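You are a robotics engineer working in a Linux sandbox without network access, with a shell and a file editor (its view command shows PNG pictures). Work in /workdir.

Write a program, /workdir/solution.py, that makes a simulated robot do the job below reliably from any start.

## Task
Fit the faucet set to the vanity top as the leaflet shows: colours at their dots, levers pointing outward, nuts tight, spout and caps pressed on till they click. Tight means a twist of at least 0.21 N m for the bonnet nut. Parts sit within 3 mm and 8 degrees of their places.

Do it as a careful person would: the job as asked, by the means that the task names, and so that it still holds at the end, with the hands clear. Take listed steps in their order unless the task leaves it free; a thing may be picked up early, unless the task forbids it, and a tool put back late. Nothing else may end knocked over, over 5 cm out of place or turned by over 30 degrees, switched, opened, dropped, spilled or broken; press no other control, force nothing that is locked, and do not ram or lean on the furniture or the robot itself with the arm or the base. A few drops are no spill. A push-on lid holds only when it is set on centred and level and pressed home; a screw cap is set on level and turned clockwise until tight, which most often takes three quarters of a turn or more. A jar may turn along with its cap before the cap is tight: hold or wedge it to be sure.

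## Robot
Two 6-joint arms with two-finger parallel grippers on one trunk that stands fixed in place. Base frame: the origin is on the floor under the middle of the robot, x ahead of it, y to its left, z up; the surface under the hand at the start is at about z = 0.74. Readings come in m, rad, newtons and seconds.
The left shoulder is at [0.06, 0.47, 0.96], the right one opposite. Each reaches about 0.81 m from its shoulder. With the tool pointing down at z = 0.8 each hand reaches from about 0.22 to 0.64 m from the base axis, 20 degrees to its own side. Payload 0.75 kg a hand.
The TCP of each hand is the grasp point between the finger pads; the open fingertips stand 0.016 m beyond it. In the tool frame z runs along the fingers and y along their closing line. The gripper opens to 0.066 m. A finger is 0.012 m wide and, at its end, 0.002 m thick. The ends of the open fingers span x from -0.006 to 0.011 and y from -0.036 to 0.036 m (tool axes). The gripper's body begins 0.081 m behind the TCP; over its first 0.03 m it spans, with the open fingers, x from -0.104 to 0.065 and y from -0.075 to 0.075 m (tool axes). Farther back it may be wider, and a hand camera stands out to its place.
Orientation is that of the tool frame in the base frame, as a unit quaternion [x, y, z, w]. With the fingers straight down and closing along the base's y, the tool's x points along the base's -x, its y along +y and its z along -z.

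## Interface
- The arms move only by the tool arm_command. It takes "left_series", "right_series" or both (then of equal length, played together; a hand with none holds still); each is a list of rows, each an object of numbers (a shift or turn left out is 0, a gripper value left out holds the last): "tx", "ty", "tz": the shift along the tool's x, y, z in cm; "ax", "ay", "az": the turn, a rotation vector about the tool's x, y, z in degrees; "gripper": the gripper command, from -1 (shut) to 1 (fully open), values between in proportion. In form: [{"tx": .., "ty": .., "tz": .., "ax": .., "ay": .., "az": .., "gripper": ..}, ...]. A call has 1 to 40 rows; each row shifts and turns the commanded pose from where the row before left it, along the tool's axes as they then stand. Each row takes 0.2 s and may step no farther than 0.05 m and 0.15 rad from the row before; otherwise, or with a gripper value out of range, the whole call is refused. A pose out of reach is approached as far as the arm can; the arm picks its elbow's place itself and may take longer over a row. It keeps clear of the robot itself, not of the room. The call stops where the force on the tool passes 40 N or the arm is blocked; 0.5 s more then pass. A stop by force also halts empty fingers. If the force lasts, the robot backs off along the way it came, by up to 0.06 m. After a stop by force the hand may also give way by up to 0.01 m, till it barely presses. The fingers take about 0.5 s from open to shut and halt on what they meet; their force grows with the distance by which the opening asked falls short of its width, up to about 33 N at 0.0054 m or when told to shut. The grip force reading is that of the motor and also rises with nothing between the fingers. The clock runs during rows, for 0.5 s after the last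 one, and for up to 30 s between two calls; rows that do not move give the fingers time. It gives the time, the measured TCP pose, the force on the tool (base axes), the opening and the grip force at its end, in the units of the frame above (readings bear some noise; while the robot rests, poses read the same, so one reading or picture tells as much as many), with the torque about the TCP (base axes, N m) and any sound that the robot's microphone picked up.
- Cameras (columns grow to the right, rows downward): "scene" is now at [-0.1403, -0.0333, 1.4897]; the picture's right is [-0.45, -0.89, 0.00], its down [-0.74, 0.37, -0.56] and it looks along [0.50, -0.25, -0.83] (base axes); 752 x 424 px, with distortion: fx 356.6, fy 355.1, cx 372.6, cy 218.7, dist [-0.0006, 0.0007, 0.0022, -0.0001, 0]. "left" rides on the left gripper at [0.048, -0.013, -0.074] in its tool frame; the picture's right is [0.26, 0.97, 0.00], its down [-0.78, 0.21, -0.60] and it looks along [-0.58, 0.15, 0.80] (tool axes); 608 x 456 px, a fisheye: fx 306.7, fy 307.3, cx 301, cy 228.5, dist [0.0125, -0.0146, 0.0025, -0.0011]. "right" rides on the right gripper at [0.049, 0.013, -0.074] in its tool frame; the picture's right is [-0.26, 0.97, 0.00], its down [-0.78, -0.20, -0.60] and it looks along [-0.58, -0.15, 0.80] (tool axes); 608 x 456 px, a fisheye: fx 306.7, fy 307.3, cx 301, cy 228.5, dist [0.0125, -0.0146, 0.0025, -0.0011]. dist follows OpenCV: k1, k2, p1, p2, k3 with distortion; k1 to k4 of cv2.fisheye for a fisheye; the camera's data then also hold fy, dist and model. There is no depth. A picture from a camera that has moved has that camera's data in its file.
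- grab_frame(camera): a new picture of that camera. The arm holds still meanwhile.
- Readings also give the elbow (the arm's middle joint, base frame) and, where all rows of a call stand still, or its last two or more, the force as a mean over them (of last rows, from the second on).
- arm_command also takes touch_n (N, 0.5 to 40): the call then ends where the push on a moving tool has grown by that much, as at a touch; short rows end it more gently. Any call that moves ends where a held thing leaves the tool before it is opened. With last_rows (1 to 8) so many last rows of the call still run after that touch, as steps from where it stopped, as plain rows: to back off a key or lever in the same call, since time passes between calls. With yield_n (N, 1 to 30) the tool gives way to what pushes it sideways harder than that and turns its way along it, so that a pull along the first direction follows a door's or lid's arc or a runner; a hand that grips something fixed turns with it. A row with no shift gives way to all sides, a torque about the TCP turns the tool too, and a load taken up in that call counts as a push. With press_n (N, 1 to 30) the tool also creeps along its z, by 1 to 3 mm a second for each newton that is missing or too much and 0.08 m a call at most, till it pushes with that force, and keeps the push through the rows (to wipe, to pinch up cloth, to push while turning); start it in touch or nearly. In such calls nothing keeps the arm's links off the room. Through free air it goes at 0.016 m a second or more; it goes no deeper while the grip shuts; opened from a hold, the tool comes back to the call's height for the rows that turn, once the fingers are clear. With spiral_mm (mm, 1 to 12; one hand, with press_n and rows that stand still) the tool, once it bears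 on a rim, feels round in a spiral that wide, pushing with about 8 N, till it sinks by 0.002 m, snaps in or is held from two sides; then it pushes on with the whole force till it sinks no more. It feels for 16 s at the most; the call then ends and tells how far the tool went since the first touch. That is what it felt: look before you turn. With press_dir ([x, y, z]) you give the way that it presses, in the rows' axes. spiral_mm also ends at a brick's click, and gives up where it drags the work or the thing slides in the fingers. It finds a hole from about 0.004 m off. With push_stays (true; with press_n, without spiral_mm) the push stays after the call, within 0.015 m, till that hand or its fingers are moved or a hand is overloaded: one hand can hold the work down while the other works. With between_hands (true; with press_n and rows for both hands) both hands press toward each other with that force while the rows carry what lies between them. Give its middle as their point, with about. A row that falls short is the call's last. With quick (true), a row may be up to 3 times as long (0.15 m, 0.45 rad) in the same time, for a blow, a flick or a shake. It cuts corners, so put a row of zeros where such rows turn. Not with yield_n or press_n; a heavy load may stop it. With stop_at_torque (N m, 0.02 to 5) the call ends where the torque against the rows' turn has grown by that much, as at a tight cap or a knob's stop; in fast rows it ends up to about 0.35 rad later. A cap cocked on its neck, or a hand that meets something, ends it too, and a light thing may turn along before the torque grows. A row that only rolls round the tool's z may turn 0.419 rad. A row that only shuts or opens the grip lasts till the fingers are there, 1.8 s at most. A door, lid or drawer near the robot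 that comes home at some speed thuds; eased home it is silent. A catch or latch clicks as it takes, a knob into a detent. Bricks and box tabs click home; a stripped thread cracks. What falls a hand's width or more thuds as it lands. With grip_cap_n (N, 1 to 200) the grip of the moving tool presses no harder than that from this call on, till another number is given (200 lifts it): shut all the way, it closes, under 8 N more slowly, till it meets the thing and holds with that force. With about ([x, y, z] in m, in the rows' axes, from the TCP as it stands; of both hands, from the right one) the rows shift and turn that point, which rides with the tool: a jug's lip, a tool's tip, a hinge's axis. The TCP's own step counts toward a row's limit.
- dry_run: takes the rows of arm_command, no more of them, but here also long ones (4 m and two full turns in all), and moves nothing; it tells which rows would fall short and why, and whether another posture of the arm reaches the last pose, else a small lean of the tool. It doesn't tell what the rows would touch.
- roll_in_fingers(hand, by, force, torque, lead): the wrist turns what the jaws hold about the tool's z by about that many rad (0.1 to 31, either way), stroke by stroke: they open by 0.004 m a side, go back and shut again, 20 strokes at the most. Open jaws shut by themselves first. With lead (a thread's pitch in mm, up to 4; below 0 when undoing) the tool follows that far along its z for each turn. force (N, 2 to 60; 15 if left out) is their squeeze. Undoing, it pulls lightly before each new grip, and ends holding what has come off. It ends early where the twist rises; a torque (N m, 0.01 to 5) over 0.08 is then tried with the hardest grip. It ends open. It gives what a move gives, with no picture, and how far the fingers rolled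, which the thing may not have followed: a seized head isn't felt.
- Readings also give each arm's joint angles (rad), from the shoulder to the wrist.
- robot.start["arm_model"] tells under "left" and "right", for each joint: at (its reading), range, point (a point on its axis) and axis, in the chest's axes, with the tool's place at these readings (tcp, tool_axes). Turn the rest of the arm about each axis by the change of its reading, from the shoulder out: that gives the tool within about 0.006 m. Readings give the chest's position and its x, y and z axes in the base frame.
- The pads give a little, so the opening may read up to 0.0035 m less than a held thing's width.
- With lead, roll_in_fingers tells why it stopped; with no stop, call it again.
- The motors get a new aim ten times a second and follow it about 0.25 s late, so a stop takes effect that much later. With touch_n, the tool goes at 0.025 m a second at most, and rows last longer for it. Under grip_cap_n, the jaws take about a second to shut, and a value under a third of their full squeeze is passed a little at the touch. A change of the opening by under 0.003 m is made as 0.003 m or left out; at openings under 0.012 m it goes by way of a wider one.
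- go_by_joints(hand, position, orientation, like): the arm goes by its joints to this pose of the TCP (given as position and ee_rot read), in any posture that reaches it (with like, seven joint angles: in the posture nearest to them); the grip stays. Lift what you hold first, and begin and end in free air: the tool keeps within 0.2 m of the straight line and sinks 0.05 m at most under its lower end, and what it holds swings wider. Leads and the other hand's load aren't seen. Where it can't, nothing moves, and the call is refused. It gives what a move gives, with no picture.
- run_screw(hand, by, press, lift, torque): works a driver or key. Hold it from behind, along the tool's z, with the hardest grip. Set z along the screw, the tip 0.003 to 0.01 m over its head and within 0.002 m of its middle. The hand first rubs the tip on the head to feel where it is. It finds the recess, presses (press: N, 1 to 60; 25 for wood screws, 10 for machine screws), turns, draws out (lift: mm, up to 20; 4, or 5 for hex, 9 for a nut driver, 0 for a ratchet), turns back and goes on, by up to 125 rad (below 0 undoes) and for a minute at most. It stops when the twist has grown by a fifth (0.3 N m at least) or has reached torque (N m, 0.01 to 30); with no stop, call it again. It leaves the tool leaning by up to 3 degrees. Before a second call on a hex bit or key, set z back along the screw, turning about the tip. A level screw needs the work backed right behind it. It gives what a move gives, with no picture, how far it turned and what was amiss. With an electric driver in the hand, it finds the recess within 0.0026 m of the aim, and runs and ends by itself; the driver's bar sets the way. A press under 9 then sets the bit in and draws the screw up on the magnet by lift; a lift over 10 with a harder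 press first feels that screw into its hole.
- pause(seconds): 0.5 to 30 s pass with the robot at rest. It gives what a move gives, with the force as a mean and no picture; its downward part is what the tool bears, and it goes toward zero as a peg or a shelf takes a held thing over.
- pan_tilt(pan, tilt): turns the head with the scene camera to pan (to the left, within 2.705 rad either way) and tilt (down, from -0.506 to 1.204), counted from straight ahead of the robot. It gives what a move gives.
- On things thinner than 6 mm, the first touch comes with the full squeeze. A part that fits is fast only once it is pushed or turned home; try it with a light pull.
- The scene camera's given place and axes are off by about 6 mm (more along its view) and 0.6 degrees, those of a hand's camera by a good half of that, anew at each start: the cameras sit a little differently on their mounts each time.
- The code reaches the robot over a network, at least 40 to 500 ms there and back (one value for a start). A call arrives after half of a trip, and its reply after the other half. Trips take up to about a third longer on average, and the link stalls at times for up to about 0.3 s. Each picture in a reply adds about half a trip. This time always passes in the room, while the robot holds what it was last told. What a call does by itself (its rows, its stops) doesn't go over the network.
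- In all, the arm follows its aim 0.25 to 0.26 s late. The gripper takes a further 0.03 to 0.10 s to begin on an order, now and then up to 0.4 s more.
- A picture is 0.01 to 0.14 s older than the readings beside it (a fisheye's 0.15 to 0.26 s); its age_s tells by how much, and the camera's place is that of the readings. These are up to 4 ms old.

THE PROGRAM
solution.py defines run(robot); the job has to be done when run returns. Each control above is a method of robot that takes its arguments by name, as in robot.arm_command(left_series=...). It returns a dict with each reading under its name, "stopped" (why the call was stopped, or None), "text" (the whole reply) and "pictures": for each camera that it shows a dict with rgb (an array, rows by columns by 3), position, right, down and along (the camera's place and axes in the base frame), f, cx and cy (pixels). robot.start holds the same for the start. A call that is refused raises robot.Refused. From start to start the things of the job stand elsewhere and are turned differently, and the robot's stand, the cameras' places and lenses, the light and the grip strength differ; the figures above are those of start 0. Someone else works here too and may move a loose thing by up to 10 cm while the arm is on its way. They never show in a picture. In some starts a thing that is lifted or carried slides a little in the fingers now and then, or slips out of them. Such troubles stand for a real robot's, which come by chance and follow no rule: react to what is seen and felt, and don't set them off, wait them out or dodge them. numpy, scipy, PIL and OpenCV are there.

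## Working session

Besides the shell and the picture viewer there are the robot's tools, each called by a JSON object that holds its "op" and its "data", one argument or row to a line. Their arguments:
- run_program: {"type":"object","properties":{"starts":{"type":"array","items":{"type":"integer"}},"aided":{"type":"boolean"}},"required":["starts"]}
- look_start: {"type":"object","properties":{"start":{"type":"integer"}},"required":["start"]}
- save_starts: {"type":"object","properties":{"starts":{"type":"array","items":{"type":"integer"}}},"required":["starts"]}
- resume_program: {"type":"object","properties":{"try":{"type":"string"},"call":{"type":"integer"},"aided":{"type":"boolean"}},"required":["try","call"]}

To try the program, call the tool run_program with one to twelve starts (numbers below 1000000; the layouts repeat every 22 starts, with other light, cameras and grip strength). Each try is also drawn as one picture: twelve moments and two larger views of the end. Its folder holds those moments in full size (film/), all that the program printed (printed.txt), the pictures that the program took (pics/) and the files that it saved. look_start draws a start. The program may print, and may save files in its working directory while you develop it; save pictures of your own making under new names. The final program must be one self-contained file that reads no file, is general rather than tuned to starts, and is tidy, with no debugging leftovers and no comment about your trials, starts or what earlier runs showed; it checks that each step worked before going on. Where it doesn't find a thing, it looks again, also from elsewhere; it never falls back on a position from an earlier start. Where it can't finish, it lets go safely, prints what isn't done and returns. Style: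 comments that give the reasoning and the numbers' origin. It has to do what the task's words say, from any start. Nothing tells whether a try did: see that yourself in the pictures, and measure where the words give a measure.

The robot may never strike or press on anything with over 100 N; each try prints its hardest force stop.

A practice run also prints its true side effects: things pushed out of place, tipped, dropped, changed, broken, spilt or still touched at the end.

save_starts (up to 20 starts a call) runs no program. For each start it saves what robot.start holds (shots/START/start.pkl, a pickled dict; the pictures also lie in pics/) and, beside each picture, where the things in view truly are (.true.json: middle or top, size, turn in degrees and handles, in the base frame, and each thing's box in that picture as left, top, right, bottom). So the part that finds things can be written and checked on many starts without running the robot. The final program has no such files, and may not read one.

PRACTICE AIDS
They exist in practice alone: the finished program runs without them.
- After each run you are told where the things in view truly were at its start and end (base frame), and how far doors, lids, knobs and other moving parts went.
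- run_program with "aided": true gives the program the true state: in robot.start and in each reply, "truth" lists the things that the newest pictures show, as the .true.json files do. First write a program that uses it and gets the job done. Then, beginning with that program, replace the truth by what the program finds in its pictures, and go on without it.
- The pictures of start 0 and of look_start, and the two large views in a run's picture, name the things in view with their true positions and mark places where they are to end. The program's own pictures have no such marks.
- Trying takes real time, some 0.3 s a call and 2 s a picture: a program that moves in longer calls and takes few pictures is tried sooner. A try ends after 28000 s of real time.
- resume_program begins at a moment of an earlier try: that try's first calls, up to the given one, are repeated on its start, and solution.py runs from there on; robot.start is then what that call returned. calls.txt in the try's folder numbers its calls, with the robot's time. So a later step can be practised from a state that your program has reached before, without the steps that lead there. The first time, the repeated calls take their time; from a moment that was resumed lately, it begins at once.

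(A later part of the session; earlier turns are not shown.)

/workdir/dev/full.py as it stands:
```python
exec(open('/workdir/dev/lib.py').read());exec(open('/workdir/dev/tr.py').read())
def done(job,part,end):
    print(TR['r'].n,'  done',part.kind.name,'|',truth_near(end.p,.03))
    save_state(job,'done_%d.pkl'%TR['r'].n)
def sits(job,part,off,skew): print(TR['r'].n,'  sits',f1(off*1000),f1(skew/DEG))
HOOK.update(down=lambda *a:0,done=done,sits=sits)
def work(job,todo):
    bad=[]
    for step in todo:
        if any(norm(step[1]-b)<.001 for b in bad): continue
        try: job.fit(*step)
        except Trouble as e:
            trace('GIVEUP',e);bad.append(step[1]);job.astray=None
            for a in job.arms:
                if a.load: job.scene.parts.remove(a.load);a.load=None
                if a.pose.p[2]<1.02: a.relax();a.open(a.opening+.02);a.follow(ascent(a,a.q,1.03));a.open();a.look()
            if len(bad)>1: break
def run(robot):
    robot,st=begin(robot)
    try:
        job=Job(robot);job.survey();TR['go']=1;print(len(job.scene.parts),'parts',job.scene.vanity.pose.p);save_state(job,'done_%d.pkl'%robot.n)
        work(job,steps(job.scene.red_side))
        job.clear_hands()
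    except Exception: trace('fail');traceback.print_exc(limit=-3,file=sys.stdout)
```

```bash
cd /workdir; cat src/e_arm.py
```

```text
# ---------------------------------------------------------------- arms

class Trouble(Exception):
    """A step didn't work; it may be tried again."""


class Astray(Trouble):
    """A part has to be looked for, round the place where it last was."""

    def __init__(self, part, place, why):
        super().__init__(f'the {part.kind.name} {why}')
        self.part, self.place = part, place


ROW = 0.2   # seconds
# The joints act as springs with friction. How far each gives (rad per N m), and the torque at
# which it starts to move backward and forward, are measured in free air.
GIVE = np.array([0.008, 0.0064, 0.0052, 0.012, 0.012, 0.03])
FRICTION = np.array([[-0.3, -1.9, -1.35, -0.08, -0.3, -0.04], [0.3, 1.15, 1.35, 0.08, 0.3, 0.04]])
BEARING = GIVE * FRICTION[1] * [0, 1, 0, 0, 0, 0]   # the lead with which the hand is about to sink
PITCHING = np.array([0, 1, 1, 0, 1, 0], bool)   # the joints whose torque stands out from the noise
# How far the true arm may differ from its model: six joint zeros, two link lengths, and the
# twists of its foot and of its hand.
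ARM_DOUBT = block_diag(np.diag(np.repeat([0.7, 2.2], 3) * DEG) ** 2, np.eye(2) * (2 * MM) ** 2,
                       spread(6 * MM, 2 * MM, 0.3 * DEG), spread(1 * MM, 1.5 * MM, 0.3 * DEG))
# Silhouette edges of a finger and corners of its blade and root, in mm in the tool frame with y
# counted from its gripping face; triangulated from the hand cameras at several openings.
FINGER_EDGES = (((-0.5, 0.0, 17.5), (-22.8, 6.1, -44.5), 24), ((9.0, 0.3, 16.1), (3.6, 0.1, 15.8), 6),
                ((8.7, 2.7, 15.9), (16.4, 18.4, -22.0), 24))
FINGER_BLADE = np.array([(11, 0, 16), (1.5, 0, 16), (10, 2.5, 16), (22, 5.5, -38), (20, 24.5, -37),
                         (-25, 6.6, -51), (-25, 25, -51)]) * MM
FINGER_ROOT = np.array([(x, y, z) for y in (6.5, 25) for x, z in
                        ((22, -39), (27, -43), (28, -49), (21, -59), (20, -81), (-20, -81), (-25, -53))]) * MM


def fingers(points, opening):
    return [(points + Y * opening / 2) * [1, side, 1] for side in (1, -1)]


def about_y(angle):
    c, s = np.cos(angle), np.sin(angle)
    return np.array([[c, 0, s], [0, 1, 0], [-s, 0, c]])


def about_z(angle):
    c, s = np.cos(angle), np.sin(angle)
    return np.array([[c, -s, 0], [s, c, 0], [0, 0, 1]])


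class Chain:
    """Kinematics of a turning foot, shoulder, elbow and three-axis wrist, with their errors."""

    def __init__(self, shoulder, lengths, crook, errors):
        self.zeros = errors[:6]
        self.upper, self.fore = lengths[:2] + errors[6:8]
        self.crook = crook
        self.foot = Pose(shoulder).nudged(errors[8:14])
        self.hand = Pose(Z * lengths[2]).nudged(errors[14:20])
        self.from_foot, self.from_hand = self.foot.inv, self.hand.inv

    def pose(self, joints):
        q = joints + self.zeros
        plane = about_z(q[0])
        forearm = plane @ about_y(q[1] + q[2])
        wrist = plane @ about_y(q[1] + self.crook)[:, 2] * self.upper + forearm[:, 2] * self.fore
        return self.foot @ Pose(wrist, forearm @ about_z(q[3]) @ about_y(q[4]) @ about_z(q[5])) @ self.hand

    def joints(self, pose, like=np.zeros(6)):
        """The elbow-up joint angles for a tool pose, or None if it is too far. Of the wrist's two
        ways to bend, it takes the one that is more like the given posture."""
        wrist = self.from_foot @ pose @ self.from_hand
        far = norm(wrist.p)
        if not 0.12 < far < self.upper + self.fore:
            return None
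        slope = np.arccos(wrist.p[2] / far)
        upper = slope - np.arccos((far ** 2 + self.upper ** 2 - self.fore ** 2) / (2 * far * self.upper))
        fore = slope + np.arccos((far ** 2 + self.fore ** 2 - self.upper ** 2) / (2 * far * self.fore))
        R = (about_z(heading(wrist.p)) @ about_y(fore)).T @ wrist.R
        way = 1 if np.cos(heading(R[:, 2]) - like[3]) > 0 else -1
        return np.array([heading(wrist.p), upper - self.crook, fore - upper + self.crook, heading(way * R[:, 2]),
                         way * np.arccos(np.clip(R[2, 2], -1, 1)), heading(way * R[2] * [-1, 1, 0])]) - self.zeros

    def jacobian(self, joints, point=(0, 0, 0)):
        """Shift of a point of the tool and turn of the tool, per turn of each joint."""
        here = self.pose(joints)
        moved = [self.pose(joints + step) for step in np.eye(6) * 1e-5]
        return np.transpose([np.r_[m(point) - here(point), turn_of(m.R @ here.R.T)] for m in moved]) / 1e-5


def camera_of(picture):
    axes = Rotation.from_matrix(np.c_[picture['right'], picture['down'], picture['along']])
    return Pose(picture['position'], axes.as_matrix())


class Arm:
    """One arm with its hand and camera. Poses are true ones, as far as calibration knows them."""

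    def __init__(self, robot, side):
        self.robot, self.side = robot, side
        model = robot.start['arm_model'][side]
        self.signs = np.ones(6) if side == 'right' else np.array([-1, 1, 1, -1, 1, -1])
        self.limits = np.delete(model['range'], 2, 0).T
        shoulder, elbow, wrist = np.array(model['point'])[[1, 3, 5]]
        self.shoulder = shoulder + robot.start['chest position']
        outward = about_z(self.signs[0] * model['at'][0])[:, 0]
        crook = np.arctan2((elbow - shoulder) @ outward, (elbow - shoulder)[2]) - model['at'][1]
        self.build = self.shoulder, norm([elbow - shoulder, wrist - elbow, model['tcp'] - wrist]), crook
        self.errors = np.zeros(len(ARM_DOUBT))
        self.nominal = self.chain = Chain(*self.build, self.errors)
        self.drift = np.zeros(6)   # the way each joint was last driven, or 0 if that isn't known
        self.load = self.held = self.grip = None   # the part in hand, its pose there, and the grip on it
        self.clicked = False
        self.read(robot.start)
        self.mount = self.read_mount = self.pose.inv @ camera_of(robot.start['pictures'][side])

    def read(self, reply):
        self.reply = reply
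        reading = {key[len(self.side) + 1:]: value for key, value in reply.items() if key.startswith(self.side)}
        # The joints and the turn read to about 0.6 mrad, the position to 0.08 mm: all are merged.
        q = np.delete(reading['joint angles'], 2) * self.signs
        pose, weights = self.nominal.pose(q), np.repeat([0.6 / 0.08, 1], 3)
        off = np.r_[reading['position'] - pose.p, turn_of(Rotation.from_quat(reading['ee_rot']).as_matrix() @ pose.R.T)]
        slopes = self.nominal.jacobian(q) * weights[:, None]
        self.q = q + np.linalg.solve(slopes.T @ slopes + np.eye(6), slopes.T @ (off * weights))
        self.force = np.array(reading.get('mean force', reading['force']))
        self.torque, self.opening = np.array(reading['ft_torque']), reading['gripper_width']
        self.clicked |= bool(re.search('heard:.*(snap|click)', reply['text']))

    @property
    def pose(self):
        return self.chain.pose(self.q)

    def bearing(self, point):
        return heading(np.asarray(point) - self.shoulder)

    def reach(self, pose, margin=0.0, like=np.zeros(6)):
        """Joint angles for the pose, if it keeps this far (rad) from stops and singular postures."""
        q = self.chain.joints(pose, like)
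        if q is None or q[2] < self.chain.crook + 0.26 + margin or abs(q[4]) < 0.1 + margin:
            return None
        return q if np.all((q > self.limits[0] + 0.03 + margin) & (q < self.limits[1] - 0.03 - margin)) else None

    def effort(self):
        """What each motor exerts beyond gravity. The force reading is reckoned from just that."""
        axes = self.nominal.jacobian(self.q, self.nominal.from_hand.p)
        felt = -np.r_[self.force @ axes[:3, :3], self.torque @ axes[3:, 3:]]
        return np.where(PITCHING, felt, 0.7 * self.drift * FRICTION[1])

    def aim(self):
        """Where the motors aim. Against an obstacle they stiffen to over twice their free rate."""
        effort = self.effort()
        free = np.clip(effort, *1.7 * FRICTION)
        return self.q + GIVE * (free + 0.4 * (effort - free))

    def push(self):
        """How hard the shoulder bears down at the hand, beyond its own friction."""
        return (self.effort()[1] - FRICTION[1, 1]) / norm((self.pose.p - self.shoulder)[:2])

    def free_push(self):
        """The push as it reads while the hand sinks freely. It reads less as long as the shoulder rests."""
        return np.clip(self.push(), 0.5, 2)

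    def send(self, rows, **options):
        for first in range(0, len(rows), 40):
            series = {self.side + '_series': rows[first:first + 40]}
            self.read(self.robot.arm_command(**series, **options))
            if self.load and (self.opening < self.grip.width / 2 or 'left the tool' in self.reply['text']):
                raise Astray(self.load, self.pose.p, 'slipped out of the fingers')
            if self.reply['stopped']:
                break
        return self.reply['stopped']

    def drive(self, aims, rest=2, **options):
        """Takes the motors' aim through these joint angles; the first is where it stands now."""
        poses = [self.nominal.pose(aim) for aim in aims]
        rows = []
        for a, b in zip(poses, poses[1:]):
            twist = a.twist_to(b)
            count = int(max(norm(twist[:3]) / 0.048, norm(twist[3:]) / 0.145)) + 1
            for i in range(count):
                step = np.r_[twist[:3] @ turn(twist[3:] * i / count) * 100, twist[3:] / DEG] / count
                rows.append(dict(zip(('tx', 'ty', 'tz', 'ax', 'ay', 'az'), step.tolist())))
        stopped = self.send(rows + [{'tz': 0.0}] * rest, **options)
        if stopped and not options:
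            raise Trouble(f'the {self.side} hand was stopped: {stopped}')
        return stopped

    def follow(self, path, steady=False, **options):
        """Takes the joints along a path, each aim leading by what that joint's friction needs.
        In a steady move, a joint that goes on as before is taken to have its lead already."""
        effort, last, aims = np.clip(self.effort(), *1.7 * FRICTION), self.q, [self.aim()]
        kept = (aims[0] - last - GIVE * effort) * steady
        for q in path:
            way = np.sign(q - last) * (np.abs(q - last) > 0.0007)
            starts = (way != 0) & ((way != self.drift) | (not steady))
            effort = np.where(starts, np.where(way > 0, FRICTION[1], FRICTION[0]) * (0.7 if steady else 1), effort)
            last, self.drift = np.where(way, q, last), np.where(way, way, self.drift)
            aims.append(last + GIVE * effort + kept)
        return self.drive(aims, **options)

    def line(self, start, goal, speed):
        """Joint angles, a row apart, along a straight line."""
        twist = start.twist_to(goal)
        count = int(max(norm(twist[:3]) / (ROW * speed), norm(twist[3:]) / 0.1)) + 1
        path = [self.reach(start.nudged(twist * (i + 1) / count), like=self.q) for i in range(count)]
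        if any(q is None for q in path):
            raise Trouble(f'the {self.side} hand cannot reach')
        return path

    def sweep(self, start, end, speed=0.17):
        """Joint angles, a row apart, with all joints turning evenly."""
        places = [self.chain.pose(q).p for q in np.linspace(start, end, 5)]
        count = int(max(norm(np.diff(places, axis=0)).sum() / (ROW * speed), norm((end - start)[3:]) / 0.125)) + 2
        return list(np.linspace(start, end, count)[1:])

    def move(self, goal, speed=0.08, **options):
        return self.follow(self.line(self.pose, goal, speed), **options)

    def veer(self, aside, point):
        """The turn of the joints that shifts a point of the tool aside. That is left to the
        wrist, which has far less friction than shoulder and elbow."""
        slopes = self.chain.jacobian(self.q, point)[:2] * [0, 0, 0, 1, 1, 0]
        return np.linalg.solve(slopes.T @ slopes + 0.003 * np.eye(6), slopes.T @ aside[:2])

    def inch(self, step, aside, point):
        path = self.line(self.pose, self.pose.shifted(step), 0.015)
        self.follow(path + self.veer(aside, point), steady=True)

    def bear(self, more, aside, point):
        """Adds so many newtons to a plumb push at a point of the tool. Aiming lower instead
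        would tip the hand, as the wrist would go on while the shoulder is held up."""
        aim, levers = self.aim(), self.chain.jacobian(self.q, point)[2]
        self.drive([aim, aim - 0.6 * GIVE * levers * more + self.veer(aside, point)], rest=1)

    def ease(self, goal, point, tries=2):
        """Comes down to the goal from above, so that the friction stays the same, and steers a
        point of the tool onto its place."""
        for above in (12 * MM, 9 * MM):
            off = goal(point) - self.pose(point)
            if norm(off[:2]) > 2.5 * MM or off[2] < -above - 6 * MM or norm(self.pose.twist_to(goal)[3:]) > 1.2 * DEG:
                self.move(goal.shifted(Z * above))
        for _ in range(8):
            off = goal(point) - self.pose(point)
            trace('ease', self, off)
            if off[2] > -1 * MM or self.push() > 7:
                break
            self.inch(Z * max(off[2], -4 * MM), 0.7 * off, point)
        if off[2] > 2.2 * MM and tries > 1:   # a joint has broken loose with a jerk
            self.move(goal.shifted(Z * 14 * MM))
            self.ease(goal, point, tries - 1)

    def relax(self):
        """Takes the strain out of the joints, so that the hand won't jump when it grips or lets go."""
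        self.drive([self.aim(), self.q + BEARING / 2])

    def open(self, opening=OPEN):
        self.send([{'gripper': float(min(2 * opening / OPEN - 1, 1))}] + [{'tz': 0.0}] * 2)

    def shut(self, force):
        if force < 7:   # fingers that graze the table would stall under so light a cap
            self.send([{'gripper': float(2 * self.grip.width / OPEN - 1)}, {'tz': 0.0}], grip_cap_n=12)
        self.send([{'gripper': -1.0}] + [{'tz': 0.0}] * 3, grip_cap_n=float(force))
        if self.opening > self.grip.width:   # a light grip closes slowly
            self.send([{'tz': 0.0}] * 6)

    def nudge(self, change):
        self.errors = self.errors + change
        self.chain = Chain(*self.build, self.errors)

    def snap(self):
        picture = self.robot.grab_frame(camera=self.side)['pictures'][self.side]
        return picture, self.nominal.joints(camera_of(picture) @ self.read_mount.inv, self.q), self.opening

    def find_mount(self, snaps):
        """Finds how the camera sits from where the fingers show. In the mean of several pictures
        they alone stay sharp."""
        picture, _, opening = snaps[0]
        mean = np.sqrt(np.mean([snap[0]['rgb'].astype(np.float32) ** 2 for snap in snaps], 0))
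        view = View({**picture, 'rgb': mean}, self.mount)
        view.grain = 100
        edges = Wire(*[line(*ends, count) for a, b, count in FINGER_EDGES
                       for ends in fingers(np.array([a, b]) * MM, opening)])
        match = view.fit(edges, Pose(), spread(3 * MM, 3 * MM, 0.2 * DEG, 0.2 * DEG),
                         reaches=(20, 14, 10, 6, 4, 2, 1.5, 1.2))
        if match.score < 0.6:
            raise Trouble(f'the {self.side} camera does not show the fingers')
        self.mount = match.pose.inv @ self.mount

    def look(self):
        return HandView(self, *self.snap())


class HandView(View):
    """A picture with the fingers masked, whose pose keeps up with the arm's calibration."""

    def __init__(self, arm, picture, q, opening):
        super().__init__(picture)
        self.arm, self.q, self.opening = arm, q, opening
        self.chain = self.colours = None
        for corners in fingers(FINGER_BLADE, opening) + fingers(FINGER_ROOT, opening):
            self.cover(self.hand(corners))

    @property
    def hand(self):
        return self.arm.chain.pose(self.q)

    @property
    def pose(self):
        if self.chain is not self.arm.chain:
            self.chain, self.camera = self.arm.chain, self.hand @ self.arm.mount
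        return self.camera
```

```bash
cd /workdir; cat src/g_world.py
```

```text
# ---------------------------------------------------------------- where things are

class Thing:
    """Something on the table. In a holder, it may be sunk in, and has to rise to be clear."""

    def __init__(self, kind, pose, holder=None, sunk=-1.0, clear=0.0):
        self.kind, self.pose, self.holder, self.sunk, self.clear = kind, pose, holder, sunk, clear
        self.fitted = False

    def put(self, pose, sunk=-1.0, clear=0.0):
        self.pose, self.holder, self.sunk, self.clear = pose, None, sunk, clear

    @property
    def points(self):
        return self.pose(self.kind.points)

    @property
    def middle(self):
        return self.pose(self.kind.middle)

    @property
    def doubt(self):
        """How it may lie otherwise than thought. What stands upright has its height and tilt from
        the ground; but a lever off its peg doesn't stand."""
        stands = self.pose.axis[2] > np.cos(3.5 * DEG) and (self.kind is not LEVER or self.holder)
        height, tilt = (0.6 * MM, 0.8 * DEG) if stands else (2 * MM, 4 * DEG)
        return spread(4 * MM, height, tilt, 4 * DEG, self.pose.R)

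    def nudge(self, twist):
        self.pose = self.pose.nudged(twist)

    def is_at(self, pose):
        """Within the task's 3 mm and 8 degrees; a part that hasn't dropped in shows by its height.
        A turn of 4 degrees takes a lever's middle 2 mm aside."""
        off, skew = self.pose(Z * self.kind.middle) - pose(Z * self.kind.middle), pose.twist_to(self.pose)[3:]
        return (norm(off[:2]) < 3 * MM and abs(off[2]) < 2.5 * MM and norm(skew[:2]) < 7 * DEG
                and (self.kind.round or abs(skew[2]) < 4 * DEG))


class Belief:
    """A Kalman filter over the errors of both arms and the poses of the things. Each sighting
    tells where a thing is and, at the same time, how far the arm is from where it reads."""
    # What no calibration removes: the encoders' ticks, as they show at the camera.
    JITTER = spread(0.25 * MM, 0.3 * MM, 0.07 * DEG, 0.07 * DEG)

    def __init__(self):
        self.spans, self.covariance = {}, np.zeros((0, 0))

    def doubt(self, owner, covariance):
        """Enters an arm or thing anew, forgetting how well it was known."""
        if owner not in self.spans:
            self.spans[owner] = slice(len(self.covariance), len(self.covariance) + len(covariance))
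            self.covariance = np.pad(self.covariance, (0, len(covariance)))
        span = self.spans[owner]
        self.covariance[span] = self.covariance[:, span] = 0
        self.covariance[span, span] = covariance

    def expect(self, view, thing):
        """How the thing's apparent twist depends on the state, and its covariance."""
        arm, tiny = view.arm, 1e-6
        cameras = [Chain(*arm.build, arm.errors + step).pose(view.q) @ arm.mount
                   for step in np.eye(len(arm.errors)) * tiny]
        cameras += [view.pose.nudged(step) for step in np.eye(6) * tiny]
        shifts = np.transpose([thing.pose.twist_to(view.pose @ c.inv @ thing.pose) for c in cameras]) / tiny
        slopes = np.zeros((6, len(self.covariance)))
        slopes[:, self.spans[arm]], slopes[:, self.spans[thing]] = shifts[:, :-6], np.eye(6)
        return slopes, slopes @ self.covariance @ slopes.T + shifts[:, -6:] @ self.JITTER @ shifts[:, -6:].T

    def learn(self, thing, match, slopes, doubt):
        """Takes in a match that was fitted with that doubt round the thing's pose."""
        gain = self.covariance @ slopes.T @ np.linalg.inv(doubt)
        change = gain @ thing.pose.twist_to(match.pose)
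        remains = np.linalg.inv(np.linalg.inv(doubt) + match.information)
        self.covariance -= gain @ (doubt - remains) @ gain.T
        self.covariance = (self.covariance + self.covariance.T) / 2
        for owner, span in self.spans.items():
            owner.nudge(change[span])


def dots_in(view, channel):
    """Where round spots of a primary colour on white lie, if they are at the deck's height."""
    rgb = view.rgb.astype(np.float32)
    strong = rgb[..., channel] > 1.45 * np.delete(rgb, channel, 2).max(2) * (1 if channel == 0 else 0.85) + 5
    *_, stats, centres = cv2.connectedComponentsWithStats((strong & (view.clear > 0)).astype(np.uint8))
    found = []
    for area, centre in zip(stats[1:, cv2.CC_STAT_AREA], centres[1:]):
        place = view.on_level(centre, DECK)
        rim = disc(8, 16)[0]
        if area > 15 and 0.4 < area / (cv2.contourArea(view.project(place + rim).astype(np.float32)) + 1) < 1.8:
            around = view.sample(rgb, view.project(place + 2 * rim)).min(1)
            if np.median(around) > 2 * view.sample(rgb, centre).min():
                found.append(place)
    return found


def colours_of(picture, white, cloth):
    """Sorts pixels by value and by red and blue over green, all relative to the deck's white."""
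    rgb = np.float32((picture + 2.0) / white)
    value, red, blue = rgb.max(-1), rgb[..., 0] / rgb[..., 1], rgb[..., 2] / rgb[..., 1]
    like_cloth = np.hypot(red - cloth[0] / cloth[1], blue - cloth[2] / cloth[1]) < 0.1
    plain = (np.hypot(red - 1, blue - 1.03) < 0.17) & ~like_cloth
    change = np.log((picture + np.float32(20)) / (cv2.medianBlur(picture, 121) + np.float32(20)))
    odd = cv2.dilate(np.uint8(np.ptp(change, axis=-1) / 0.12 + abs(change.mean(-1)) / 0.3 > 1), np.ones((3, 3)))
    tests = ((CLOTH, like_cloth), (BLACK, (value < 0.2) | plain & (value < 0.42)),
             (GREY, plain & (value > 0.33) & (value < 0.85)), (WHITE, plain & (value > 0.7)),
             (WOOD, (abs(red - 1.2) < 0.12) & (abs(blue - 0.74) < 0.11)),
             (BRASS, (abs(red - 1.25) < 0.25) & (blue < 0.63)),
             (RED, (red > 1.7) & (value > 0.2)), (BLUE, (blue > 1.55) & (value > 0.25)), (ODD, odd))
    return sum(test.astype(np.uint16) * np.uint16(colour) for colour, test in tests)


class Mosaic:
    """How far several views agree on a colour, at any height above a patch of ground."""
    STEP = 3 * MM

    def __init__(self, views, centre, reach, terrain=None):
        xs, ys = np.meshgrid(*(np.arange(c - r, c + r, self.STEP) for c, r in zip(centre, reach)), indexing='ij')
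        heights = terrain.height(np.dstack([xs, ys])) if terrain else np.full(xs.shape, TABLE)
        self.views, self.ground, self.layers, self.shares = views, np.dstack([xs, ys, heights]), {}, {}

    def share(self, colour, level):
        if level not in self.layers:
            pixels = [view.project(self.ground + Z * level * self.STEP) for view in self.views]
            shown = np.array([view.shows(p) & (unit(view.pose.p - self.ground)[..., 2] > 0.55)
                              for view, p in zip(self.views, pixels)])
            seen = [view.sample(view.colours, p, cv2.INTER_NEAREST) for view, p in zip(self.views, pixels)]
            self.layers[level] = seen * shown, shown.sum(0)
        if (colour, level) not in self.shares:
            seen, count = self.layers[level]
            self.shares[colour, level] = np.float32((seen & colour > 0).sum(0) / (count + 0.3))
        return self.shares[colour, level]

    def likely(self, looks, postures, free, count):
        """The poses whose colours are most like the looks, with their scores."""
        scores = []
        for posture in postures:
            score = 1
            for colour, points in looks:
                cells = np.round(posture(points) / self.STEP).astype(int)
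                size = abs(cells[:, :2]).max()
                stencil = np.zeros((2 * size + 1,) * 2)
                stencil[cells[:, 0] + size, cells[:, 1] + size] = 1
                share = self.share(colour, round(cells[:, 2].mean()))
                score = score * abs(cv2.filter2D(share, -1, stencil / stencil.sum(), borderType=cv2.BORDER_CONSTANT))
            scores.append(score ** (1 / len(looks)))
        best, which = np.max(scores, 0), np.argmax(scores, 0)
        best = 0.9 * best + 0.1 * cv2.GaussianBlur(best, (0, 0), 3)   # gives a plateau a peak
        peaks = np.argwhere((best == cv2.dilate(best, np.ones((9, 9)))) & (best > 0.2) & free)
        return [(postures[which[peak]].shifted(self.ground[peak]), best[peak])
                for peak in sorted(map(tuple, peaks), key=lambda peak: -best[peak])[:count]]


def seek(view, shape, pose, doubt, reach, restarts):
    """Fits a shape that may lie as far as the reach beside the line of sight to its pose."""
    sight = pose.p - view.pose.p
    across = unit(np.cross(sight, view.pose.R[:, 0]))
    shifts = grid(reach, max(norm(sight) / view.focal[0], reach / 25), across, np.cross(unit(sight), across))
    slid = view.slide(shape, pose, shifts)
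    return view.best_fit(shape, [slid @ restart for restart in restarts], doubt, pose)


class Scene:
    """The vanity and the parts, as far as they have been seen."""

    def __init__(self, arms):
        self.arms, self.belief, self.vanity, self.parts = arms, Belief(), None, []
        self.furniture, self.whites, self.cloths = [*STAND], {}, {}

    def find_vanity(self, views):
        """Finds the vanity by its two dots and calibrates both arms on it."""
        pairs = [(view, red, blue) for view in views for red in dots_in(view, 0) for blue in dots_in(view, 2)]
        pairs.sort(key=lambda pair: abs(norm(pair[1] - pair[2]) - norm(DOTS[0] - DOTS[1])))
        for first, red, blue in pairs[:8]:
            self.red_side = int(red[1] < blue[1])
            R = turn(Z * heading(np.cross(blue - red if self.red_side else red - blue, Z)))
            self.vanity = Thing(Kind('vanity', VANITY), Pose((red + blue) / 2 - R @ DOTS.mean(0), R))
            self.reopen(spread(0.03, 1e-6, yaw=0.1))
            if self.sight_vanity(first):
                break
        else:
            raise Trouble('the vanity was not found')
        views = sorted(views, key=lambda view: norm(view.pose.p - first.pose.p))
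        missed = [view for view in views[1:] if not self.sight_vanity(view)]
        for view in missed:
            self.sight_vanity(view)
        # The first corrections are too large to be linear, so the filter starts over from there.
        # From now on the vanity stays put: all other poses are relative to it.
        self.reopen(spread(1e-6, 1e-6))
        used = [view.arm for view in views if self.sight_vanity(view)]
        if min(used.count(arm) for arm in self.arms) < 2:
            raise Trouble('the vanity was seen too seldom')

    def reopen(self, vanity_doubt):
        self.belief.doubt(self.vanity, vanity_doubt)
        for arm in self.arms:
            self.belief.doubt(arm, ARM_DOUBT)

    def exposed(self, thing):
        """The thing's shape, less what the vanity and its fittings hide of it."""
        near = [part for part in self.parts if part.fitted and norm(part.pose.p - thing.pose.p) < 0.15]
        return Exposed(thing.kind.shape, thing.sunk, [(other.kind.shape, thing.pose.inv @ other.pose)
                                                      for other in [self.vanity, *near] if other is not thing])

    def sight_vanity(self, view):
        vanity, shape = self.vanity, self.exposed(self.vanity)
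        slopes, doubt = self.belief.expect(view, vanity)
        unsure = np.sqrt(doubt[0, 0] + doubt[1, 1])
        match = view.fit(shape, vanity.pose, doubt)
        if match.score < 0.65 and match.seen > 0.2 and unsure > 2 * MM:
            shifts = [dot - vanity.pose(DOTS[side]) for channel, side in ((0, self.red_side), (2, 1 - self.red_side))
                      for dot in dots_in(view, channel)]
            for shift in [np.zeros(3)] + [shift for shift in shifts if norm(shift) < 4 * unsure]:
                rough = view.fit(Group(*DECK_MARKS), vanity.pose.shifted(shift), doubt, vanity.pose,
                                 (25, 18, 12, 8, 5))
                match = max(match, view.fit(shape, rough.pose, doubt, vanity.pose), key=lambda m: m.score)
        trace('vanity', view, vanity, match)
        if match.score < 0.55 or match.seen < 0.2:
            return False
        self.belief.learn(vanity, match, slopes, doubt)
        return True

    def terrain(self, without=(), more=()):
        bodies = [*more] + [self.vanity.pose(points) for points in VANITY_BODIES]
        bodies += [(part.pose @ seat)(np.r_[band(4, 0), band(4, height / MM)])
                   for part in self.parts if part.kind is BOARD for _, seat, height in BOARD.holds]
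        return Terrain(bodies + self.furniture + [part.points for part in self.parts if part not in without])

    def learn_colours(self, views):
        """Each camera has its own cast: takes white from the deck, and the table's colour beside it."""
        def commonest(arm, points):
            pixels = [(view, view.project(self.vanity.pose(points))) for view in views if view.arm is arm]
            samples = np.concatenate([v.sample(v.rgb, p)[v.shows(p)] for v, p in pixels]) + 2.0
            alike = norm(unit(samples)[:, None] - unit(samples)) < 0.025
            return np.median(samples[alike[alike.sum(1).argmax()]], 0)

        self.whites = {arm: commonest(arm, box((-200, -100, 30), (-180, -50, 50, 180), [0])) for arm in self.arms}
        rim = self.vanity.pose(np.linspace(CORNERS, np.roll(CORNERS, -1, 0), 20, axis=1).reshape(-1, 3))
        for view in views:
            cv2.fillPoly(view.clear, [np.int32(view.project(rim))], 0)
        beside = box(range(-220, 0, 30), (-500, -420, -340, 340, 420, 500), [-85])
        self.cloths = {arm: commonest(arm, beside) / self.whites[arm] for arm in self.arms}

    def find_leaflet(self, views):
        """The leaflet stands behind the vanity, where the hands have to keep clear of it."""
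        edges, shifts, found = Wire(*map(line, SHEET, np.roll(SHEET, 1, 0), [12] * 4)), grid(0.13, 5 * MM), []
        for yaw in np.arange(-24, 25, 3) * DEG:
            pose = self.vanity.pose @ Pose((0.22, 0, TABLE - DECK), turn(Z * yaw))
            scores = np.divide(*np.sum([view.tally(edges, pose, shifts) for view in views], 0))
            found.append((scores.max(), pose.shifted(shifts[scores.argmax()])))
        _, pose = max(found, key=lambda pair: pair[0])
        trace('leaflet', _ * 100, self.vanity.pose.inv(pose.p) * 1000, heading(pose.R[:, 0]) / DEG)
        self.furniture.append(pose(filled(LEAFLET, 0.03)))

    def unsettle(self, thing, *deviations):
        self.belief.doubt(thing, spread(*deviations, thing.pose.R) if deviations else thing.doubt)

    def credit(self, view, kind, pose):
        """How much a score counts. The black ring has faint edges, but its colour vouches for it."""
        shade = np.median(view.sample(view.rgb, view.project(pose(band(22.5, 7)))) / self.whites[view.arm])
        return 1.4 if kind is RING and shade < 0.45 else 1.0

    def sight(self, view, thing, least=0.45):
        """Corrects the thing's pose, and the arm's, by a view; tells whether the view shows it."""
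        slopes, doubt = self.belief.expect(view, thing)
        shape, unsure = self.exposed(thing), np.sqrt(np.trace(doubt[:3, :3]))
        if thing.kind.holds:
            match = view.fit(shape, thing.pose, doubt, reaches=(12, 8, 5, 3, 2)[3 * int(unsure < 3 * MM):])
        else:
            match = seek(view, shape, thing.pose, doubt, 2 * unsure, thing.kind.restarts)
        twist, score = thing.pose.twist_to(match.pose), match.score * self.credit(view, thing.kind, match.pose)
        trace('sight', view, thing, match)
        if score < least or match.seen < 0.18 or twist @ np.linalg.solve(doubt, twist) > 5 ** 2:
            return False
        self.belief.learn(thing, match, slopes, doubt)
        return True

    @staticmethod
    def witnesses(views, thing, count=3):
        """The nearest views that show the thing."""
        shares = {view: view.shows(view.project(thing.points)).mean() for view in views}
        return sorted((view for view in views if shares[view] > 0.45),
                      key=lambda view: norm(view.pose.p - thing.middle) / shares[view])[:count]

    def support(self, views, thing):
        """How well the edges in the best views bear out that the thing is about there."""
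        shape, doubt, scores = self.exposed(thing), thing.doubt, []
        for view in self.witnesses(views, thing, 5):
            match = (view.fit(shape, thing.pose, doubt, reaches=(12, 8, 5, 3, 2)) if thing.kind.holds else
                     seek(view, shape, thing.pose, doubt, 5 * MM, thing.kind.restarts))
            scores.append(match.score * self.credit(view, thing.kind, match.pose))
        return np.mean(sorted(scores)[-2:]) if scores else 0.0

    def align(self, views, thing, reach=10 * MM, step=1.25 * MM):
        """Slides the thing to where the views show most of its outline; gives that share."""
        shifts, views = grid(reach, step), self.witnesses(views, thing)
        if len(views) < 2:
            return 0.0
        shares = np.divide(*np.sum([view.tally(thing.kind.shape, thing.pose, shifts) for view in views], 0))
        thing.pose = thing.pose.shifted(shifts[shares.argmax()])
        return shares.max() * max(self.credit(view, thing.kind, thing.pose) for view in views)

    def enter(self, views, thing):
        self.unsettle(thing)
        for view in self.witnesses(views, thing):
            self.sight(view, thing, 0.4)
        self.parts.append(thing)
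        return thing

    def mosaic(self, views, centre, reach, terrain=None):
        for view in views:
            if view.colours is None:
                view.colours = colours_of(view.rgb, self.whites[view.arm], self.cloths[view.arm])
        return Mosaic(views, centre, reach, terrain)

    def vacant(self, ground):
        """Which points of this patch are on level ground that nothing known takes up."""
        marks = [self.vanity.pose(shape.hull() + place) for shape, place in VANITY.members[1:]]
        taken = self.terrain(more=[points + Z * 2 * MM for points in marks]).height(ground)
        level = cv2.morphologyEx(ground[..., 2], cv2.MORPH_GRADIENT, np.ones((5, 5))) < 8 * MM
        return level & (taken < ground[..., 2] + MM) & (taken < DECK + MM)

    def apart(self, thing):
        """Whether the thing keeps clear of the known parts and marks, whose outlines may pass for its own."""
        others = [(part.middle, part.kind.radius) for part in self.parts if not part.kind.holds]
        others += [(self.vanity.pose(place), 0) for _, place in VANITY.members]
        return all(norm(thing.middle - middle) > 0.8 * (thing.kind.radius + radius) for middle, radius in others)

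    def comb(self, kind, mosaic, free):
        """Where a standing part's outline fits best on all the free ground."""
        things = [Thing(kind, Pose(place)) for place in mosaic.ground[::10, ::10][free[::10, ::10]]]
        things.sort(key=lambda thing: -self.align(mosaic.views, thing, 24 * MM, 2 * MM))
        return list(filter(self.apart, things))[:8]

    def by_colours(self, kind, mosaic, count):
        """Things of this kind that stand on the table, the likeliest first."""
        found = mosaic.likely(kind.looks, kind.postures([-Z], 5), self.vacant(mosaic.ground), count + 5)
        rated = [(score, self.support(mosaic.views, Thing(kind, pose)), Thing(kind, pose)) for pose, score in found]
        rated.sort(key=lambda rating: -rating[0] * rating[1] ** 2)
        trace('hunt', kind, rated)
        return [thing for _, support, thing in rated[:count] if support > 0.45]

    def by_outline(self, kind, mosaic, count):
        """Colours may fail: black is lost in a shadow, and chrome takes on the tint of the room."""
        things = self.comb(kind, mosaic, self.vacant(mosaic.ground)) if kind in (RING, BELL, STOPPER) else []
        return [thing for thing in things[:4 * count] if self.support(mosaic.views, thing) > 0.45]

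    def find_parts(self, views):
        """Enters what is still missing of the set; tells whether it is complete now."""
        def lack(kind):
            return INVENTORY[kind] - sum(part.kind is kind for part in self.parts)

        mosaic = self.mosaic(views, self.vanity.pose.p, (0.33, 0.6))
        for search in (self.by_colours, self.by_outline):
            for kind in filter(lack, INVENTORY):
                for thing in itertools.islice(filter(self.apart, search(kind, mosaic, lack(kind))), lack(kind)):
                    self.enter(views, thing)
                    for content, seat, clear in kind.holds:
                        sunk = kind.top - seat.p[2] - 0.1 * MM
                        self.enter(views, Thing(content, thing.pose @ seat, thing, sunk, clear))
        return not any(map(lack, INVENTORY))

    def find_stray(self, kind, views, centre, reach, seats):
        """Finds a part that may have come to rest anyhow, or in one of some seats; None if it can't."""
        small = [part for part in self.parts if not part.kind.holds]
        for view, part in itertools.product(views, small):
            if not part.fitted:
                view.cover(part.points, 1)
        mosaic = self.mosaic(views, centre, (reach + 0.05,) * 2, self.terrain(small))
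        free = self.vacant(mosaic.ground) & (norm((mosaic.ground - centre)[..., :2]) < reach)
        step = 5 if np.ptp(kind.points) > 0.06 else 12   # degrees: a step moves its ends by some 4 mm
        seats = [Thing(kind, seat.pose, sunk=seat.sunk, clear=seat.clear)
                 for seat in seats if norm(seat.middle - centre) < reach + 0.1]
        seats.sort(key=lambda seat: -self.align(views, seat, 2.5 * MM))
        rated = [(self.support(views, seat), seat) for seat in seats[:8]]
        for down in (-Z, *kind.falls):
            postures = kind.postures([down], step)
            found = [pair for posture in postures for pair in mosaic.likely([(ODD, kind.points)], [posture], free, 8)]
            things = [Thing(kind, pose) for pose, _ in sorted(found, key=lambda pair: -pair[1])[:100]]
            things += self.comb(kind, mosaic, free) if kind.round and down[2] == -1 else []
            shares = {thing: self.align(views, thing) for thing in things}
            # Other edges may pass for the outline in each view by itself, but hardly in all at once.
            rated += [(min(self.support(views, thing), 1.15 * shares[thing]), thing)
                      for thing in sorted(filter(self.apart, things), key=shares.get)[-3:]]
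        rated.sort(key=lambda pair: -pair[0] - 0.02 * pair[1].pose.axis[2])   # in doubt, it hasn't turned over
        trace('hunt', kind, [(0, support, thing) for support, thing in rated])
        return rated[0][1] if rated and rated[0][0] > 0.5 else None
```

```bash
cd /workdir; sed -n '/^class View/,$p' src/c_vision.py
```

```text
class View:
    """A picture of a hand's fisheye, with the pose of the camera."""

    def __init__(self, picture, camera=None):
        self.camera = camera
        self.focal = np.array([picture['f'], picture['fy']])
        self.centre = np.array([picture['cx'], picture['cy']])
        self.angles = np.linspace(0, 1.5, 400)
        self.radii = self.angles * np.polyval(np.r_[picture['dist'][::-1], 1], self.angles ** 2)
        # Blur mixes light, not grey values, so edges lie true in the squared picture.
        light = cv2.GaussianBlur(picture['rgb'].astype(np.float32) ** 2, (0, 0), 0.7)
        self.rgb = np.sqrt(light).astype(np.uint8)
        # Brightness and two colour differences; colour counts more, as shadows don't change it.
        mixed = light @ np.float32([[1 / 3, 1 / 3, 1 / 3], [0.8, 0, -0.8], [-0.5, 1, -0.5]]).T
        grey = np.sqrt(cv2.GaussianBlur(mixed[..., 0], (0, 0), 5) + 100)[..., None]
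        # The slopes are in 32nds of a grey value per pixel. Dark patches have less grain, so theirs count more.
        gain = 0.5 / grey / np.minimum(grey / 100, 1) ** 0.4
        self.slopes = [np.int16(cv2.Scharr(mixed, -1, *order) * gain) for order in ((1, 0), (0, 1))]
        self.grain = max(18, float(np.percentile(norm(self.slopes[0][20:200:2, 100:500:2]), 40)))
        self.clear = np.zeros(self.rgb.shape[:2], np.uint8)
        cv2.circle(self.clear, tuple(self.centre.astype(int)), 332, 1, -1)   # the lens's image circle
        self.clear[:3] = self.clear[-3:] = self.clear[:, :3] = self.clear[:, -3:] = 0

    @property
    def pose(self):
        return self.camera

    def project(self, points):
        local = self.pose.inv(points)
        angle = np.arctan2(norm(local[..., :2]), local[..., 2])
        radius = np.interp(angle, self.angles, self.radii)
        return self.centre + self.focal * unit(local[..., :2]) * radius[..., None]

    def rays(self, pixels):
        flat = (np.asarray(pixels, float) - self.centre) / self.focal
        angle = np.interp(norm(flat), self.radii, self.angles)[..., None]
        return np.concatenate([unit(flat) * np.sin(angle), np.cos(angle)], -1) @ self.pose.R.T

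    def on_level(self, pixels, height):
        rays = self.rays(pixels)
        return self.pose.p + rays * (height - self.pose.p[2]) / np.minimum(rays[..., 2:], -1e-3)

    @staticmethod
    def sample(image, pixels, how=cv2.INTER_LINEAR):
        flat = np.asarray(pixels, np.float32).reshape(-1, 2)
        count = len(flat)
        flat = np.resize(flat, (count // 1000 + 1, 1000, 2))   # remap takes no very long rows
        values = cv2.remap(image, flat, None, how).reshape(-1, *image.shape[2:])
        return values[:count].reshape(*pixels.shape[:-1], *image.shape[2:])

    def shows(self, pixels):
        return self.sample(self.clear, pixels, cv2.INTER_NEAREST) > 0

    def cover(self, points, margin=3):
        """Marks what lies behind the convex hull of these points as not seen."""
        hull = cv2.convexHull(np.round(self.project(points)).astype(np.int32))
        cv2.fillConvexPoly(self.clear, hull, 0)
        cv2.polylines(self.clear, [hull], True, 0, 2 * margin)

    def outline(self, shape, pose, pixels_apart=2.5):
        """The shape's edge points (in its own frame), their pixels and the normals there."""
        eye = pose.inv(self.pose.p)
        points, tangents = shape.outline(eye, pixels_apart * norm(eye) / self.focal[0])
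        pixels = self.project(pose(points))
        along = unit(self.project(pose(points + 0.1 * MM * tangents)) - pixels)
        return points, pixels, along[:, ::-1] * [1, -1]

    def contrast(self, pixels, normals):
        """How steeply the picture changes across an edge, less how it changes along it."""
        dx, dy = (self.sample(slope, pixels) for slope in self.slopes)
        nx, ny = normals[..., :1].astype(np.float32), normals[..., 1:].astype(np.float32)
        across = norm(dx * nx + dy * ny)
        return across, np.maximum(across - norm(dx * ny - dy * nx), 0)

    def edgeness(self, contrast):
        """From 0 for grain to 1 for a clear edge, so that no glint outweighs a whole rim."""
        return contrast ** 2 / (contrast ** 2 + (2.5 * self.grain) ** 2)

    def tally(self, shape, pose, shifts):
        """For each shift of the shape, how many points of its outline lie on edges, and out of how many."""
        points, _, normals = self.outline(shape, pose, 3.5)
        if not len(points):
            return np.zeros(len(shifts)), np.ones(len(shifts))
        every = max(1, len(points) // 120)
        pixels = self.project(pose(points[::every]) + shifts[:, None])
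        shown = self.shows(pixels)
        edges = self.edgeness(self.contrast(pixels, normals[::every])[1]) * shown
        return edges.sum(1), shown.sum(1) + 0.2 * shown.shape[1] + 1

    def slide(self, shape, pose, shifts):
        return pose.shifted(shifts[np.divide(*self.tally(shape, pose, shifts)).argmax()])

    def fit(self, shape, pose, doubt, prior=None, reaches=(3, 2, 1.5, 1.2)):
        """Pulls the outline onto the nearest edges. The doubt is the covariance of the twist
        from the prior pose; the reaches tell how many pixels each round searches."""
        prior, stiffness = prior or pose, np.linalg.inv(doubt)
        for reach in reaches:
            points, pixels, normals = self.outline(shape, pose)
            shown = self.shows(pixels)
            if shown.sum() < 8:
                return Match(pose)
            points, pixels, normals = points[shown], pixels[shown], normals[shown]
            steps = np.arange(-np.ceil(2 * reach), np.ceil(2 * reach) + 0.1, 0.5)
            across, contrast = self.contrast(pixels[:, None] + steps[:, None] * normals[:, None],
                                             normals[:, None])
            low, mid, high = across[:, :-4], across[:, 2:-2], across[:, 4:]
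            peak = (mid >= across[:, 1:-3]) & (mid > across[:, 3:-1])
            offsets = steps[2:-2] + np.clip((high - low) / np.maximum(4 * mid - 2 * low - 2 * high, 1e-6),
                                            -0.5, 0.5)
            strength = peak * self.edgeness(contrast[:, 2:-2])
            appeal = strength * np.sqrt(mid) * np.exp(-0.5 * (offsets / reach) ** 2)
            best = np.arange(len(points)), appeal.argmax(1)
            offsets, strength = offsets[best], strength[best]
            weights = strength / (1 + (2 * offsets / reach) ** 2)
            slopes = np.transpose([((self.project(pose.nudged(step)(points)) - pixels) * normals).sum(1)
                                   for step in np.eye(6) * 1e-5]) / 1e-5
            # Neighbouring edge points share their errors, so each counts as good to a pixel only.
            information = slopes.T @ (slopes * weights[:, None])
            pull = slopes.T @ (weights * offsets) + stiffness @ pose.twist_to(prior)
            twist = np.linalg.solve(information + stiffness, pull)
            pose = pose.nudged(twist)
        score = np.mean(strength * np.exp(-0.5 * (offsets - slopes @ twist) ** 2))
        return Match(pose, score, shown.mean(), information)

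    def best_fit(self, shape, poses, doubt, prior):
        return max((self.fit(shape, pose, doubt, prior, (4, 3, 2, 1.5, 1.2)) for pose in poses), key=lambda m: m.score)


def grid(reach, step, u=X, v=Y):
    """Shifts that fill a disc in the plane of u and v."""
    ticks = np.arange(-int(reach / step), int(reach / step) + 1) * step
    a, b = (m.ravel() for m in np.meshgrid(ticks, ticks))
    inside = np.hypot(a, b) <= reach
    return a[inside, None] * u + b[inside, None] * v


def spread(level, height, tilt=1e-5, yaw=1e-5, axes=EYE):
    """The covariance of a twist in the given axes, from its standard deviations."""
    root = np.diag([level, level, height, tilt, tilt, yaw]) @ block_diag(axes, axes)
    return root.T @ root
```

```bash
cd /workdir; cat dev/t8.py; cat dev/tr.py | head -150
```

```text
exec(open('/workdir/dev/full.py').read())
import re as _re
for f in sorted(glob.glob('/workdir/runs/032_*/out.txt')):
    run=f.split('/')[-2];T=open(f).read();L=rec.load(run);o=[]
    for m in _re.finditer(r'PLAN lever \((\d+) (-\d+) 75\d\)[^\n]*\n(\d+) +sight lever',T):
        n=int(m[3]);job,V=views_of(run,state_after(run,n,True),[n]);v=V[n]
        p=min((p for p in job.scene.parts if p.kind is LEVER),key=lambda p:norm(p.pose.p[:2]*1000-[int(m[1]),int(m[2])]))
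        a=seek(v,job.scene.exposed(p),p.pose,spread(4*MM,2*MM,4*DEG,4*DEG,p.pose.R),6*MM,LEVER.restarts)
        o.append('peg prior %.1f free %.1f'%(-p.pose.R[2,0]/DEG,-a.pose.R[2,0]/DEG))
    print(run,*o)
import rec,time,traceback
TR={'ims':[],'n':0,'low':[]}
def f1(v): return '('+' '.join('%.1f'%x for x in np.ravel(v))+')'
def f0(v): return '('+' '.join('%.0f'%x for x in np.ravel(v))+')'
def keep(view,items,label):
    os.makedirs('tr',exist_ok=True);TR['n']+=1
    try: cv2.imwrite('tr/%04d_%s.png'%(TR['r'].n,label.split()[0]),crop(view,items,250,label='            '+label,pad=1.6))
    except Exception: pass
RUNS=('lower','turn','wiggle','press')
def trace(w,*a):
    n=TR['r'].n
    if w=='FAIL':
        if isinstance(a[0],ValueError): traceback.print_exc(limit=-3,file=sys.stdout)
        TR['fails']=TR.get('fails',0)+1+3*('nowhere' in str(a[0]) or 'not found' in str(a[0]))
        if TR['fails']>TR.get('maxfail',7): raise RuntimeError('too many: '+str(a[0]))
    if w=='hunt' and not TR.get('go') or w in('sight','vanity') and not TR.get('go') or w=='ease' and a[1][2]<-.001: return
    if w=='lower': TR['low'].append((-a[1]*1000,a[0].push()));return
    if TR['low']:
        L=TR['low'];TR['low']=[]
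        print('\n' if TR.get('last') in RUNS else '',n,'  lower',len(L),'free %.1f'%L[0][1],'max %.1f'%max(norm(o[:2]) for o,p in L),*[f1(o)+'%.0f'%p for o,p in L[-3:]]);TR['last']=None
    if w!=TR.get('last') and TR.get('last') in RUNS: print()
    if w in RUNS or w=='ease':
        if w!=TR.get('last'): print(n,' ',w,end=' ')
        print('%.0f:%.0f'%(norm(a[1][:2])*1000,a[0].torque[2]*100) if w=='turn' else f1(-a[1]*1000)+'%.0f'%a[0].push(),end=' ')
    elif w=='hunt': print(n,'  hunt',a[0].name,*['%.2f/%.2f%s'%(*r[:2],f0(np.r_[r[2].middle*1000,np.arccos(np.clip(r[2].pose.axis[2],-1,1))/DEG])) for r in a[1][:3]])
    elif w=='sight':
        v,t,m=a;print(n,'  sight',t.kind.name,'%.2f/%.2f'%(m.score,m.seen),f1((m.pose.p-t.pose.p)*1000));keep(v,[(Exposed(t.kind.shape,t.sunk),m.pose)],'see %.2f'%m.score)
    elif w=='vanity':
        v,t,m=a;print(n,'  vanity %.2f/%.2f'%(m.score,m.seen),f1(((m.pose@t.pose.inv)(v.hand.p)-v.hand.p)*1000))
    elif w=='hand':
        v,t,m=a;h=v.arm.held;pickle.dump(dict(n=n,kind=t.kind.name,mount=(v.arm.mount.p,v.arm.mount.R),held=(h.p,h.R),hand=(v.hand.p,v.hand.R),opening=v.opening,pad=v.arm.grip.pad,side=v.arm.side),open('hand.pkl','ab'));g=v.hand.inv@(m.pose or v.hand@h);c=v.arm.grip.point
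        print(n,'  hand %.2f/%.2f'%(m.score,m.seen),f1(g(c)*1000),'d',f1((g(c)-h(c))*1000),'rot',f1(turn_of(g.R@h.R.T)/DEG),'w%.1f'%(v.opening*1000));keep(v,[(t.kind.shape,v.hand@g)],'hand %.2f'%m.score)
    elif w=='shut': print(n,' ',w,'%.1f of %.1f'%(a[0].opening*1000,a[1].width*1000),a[0].reply[a[0].side+'_grip_force'])
    elif w=='plan':
        p,c=a[:2];print(n,'PLAN',p.kind.name,f0(p.pose.p*1000),'cost',f1(a[2:]),'t%.0f'%time.process_time(),end=' ')
        print(*((c.arm.side,'g%g tilt %.0f/%.0f'%(c.grip.cost,np.arctan2(-c.grasp.R[2,0],-c.grasp.R[2,2])/DEG,np.arcsin(c.grasp.R[2,1])/DEG),'q',f1(c.arm.chain.joints(p.pose@c.grasp)),f1(c.arm.chain.joints(c.end@c.grasp)),'to',f0(c.end.p*1000)) if c.arm else ()))
    elif w in HOOK: HOOK[w](*a)
    else: print(n,' ',w,*[f1(x) if isinstance(x,(np.ndarray,float)) else x for x in a])
    TR['last']=w
HOOK={}
def said(arm): return ' / '.join(l for l in arm.reply['text'].split('\n') if not l.startswith(('left_','right_','chest','head','clock','right joints','left joints')))
def begin(robot):
    cv2.setNumThreads(1);TR['r']=rec.Rec(robot);sys.stdout=open('out.txt','w',buffering=1);return TR['r'],int(os.getcwd().split('start')[-1].split('_')[0])
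def resume(robot,path):
    job=load_state(path,robot)
    for a in job.arms: a.read(robot.start)
    TR['go']=1
    return job
def truth_near(p,r=.06):
    return '; '.join('%s %s t%s y%s'%(t['name'].split()[-1],f0(np.array(t['centre'])*1000),t['tilt'],t['yaw']) for t in TR['r'].last.get('truth',[]) if 'centre' in t and norm(np.array(t['centre'][:2])-p[:2])<r)
def views_of(run,state,ns=None):
    job=load_state(f'/workdir/runs/{run}/{state}.pkl');L=rec.load(run);V={}
    for n in ns or range(int(state.split('_')[1])+1):
        if L[n][0]=='grab_frame':
            a=getattr(job,L[n][1]['camera']);pic=rec.decode(L[n][2])['pictures'][a.side];r=[l[2] for l in L[:n+1] if a.side+'_gripper_width' in l[2]][-1]
            V[n]=HandView(a,pic,a.nominal.joints(camera_of(pic)@a.read_mount.inv,np.delete(r[a.side+'_joint angles'],2)*a.signs),r[a.side+'_gripper_width']);V[n].raw=pic['rgb']
    return job,V
def state_after(run,n,before=False):
    S=sorted(int(f.split('_')[-1][:-4]) for f in glob.glob(f'/workdir/runs/{run}/done_*.pkl'))
    return 'done_%d'%(max(s for s in S if s<=n) if before else next((s for s in S if s>=n),S[-1]))
def observations(name):
    for o in pickle.load(open(f'/tmp/obs_{name}.pkl','rb')):
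        v=View({**o['pic'],'rgb':cv2.imdecode(o['pic']['rgb'],1)},Pose(*o['cam']));v.clear=np.unpackbits(o['clear']).reshape(456,608);v.hand=Pose(*o['hand']);v.raw=cv2.imdecode(o['pic']['rgb'],1)
        yield o,v,Pose(*o['pose'])
```

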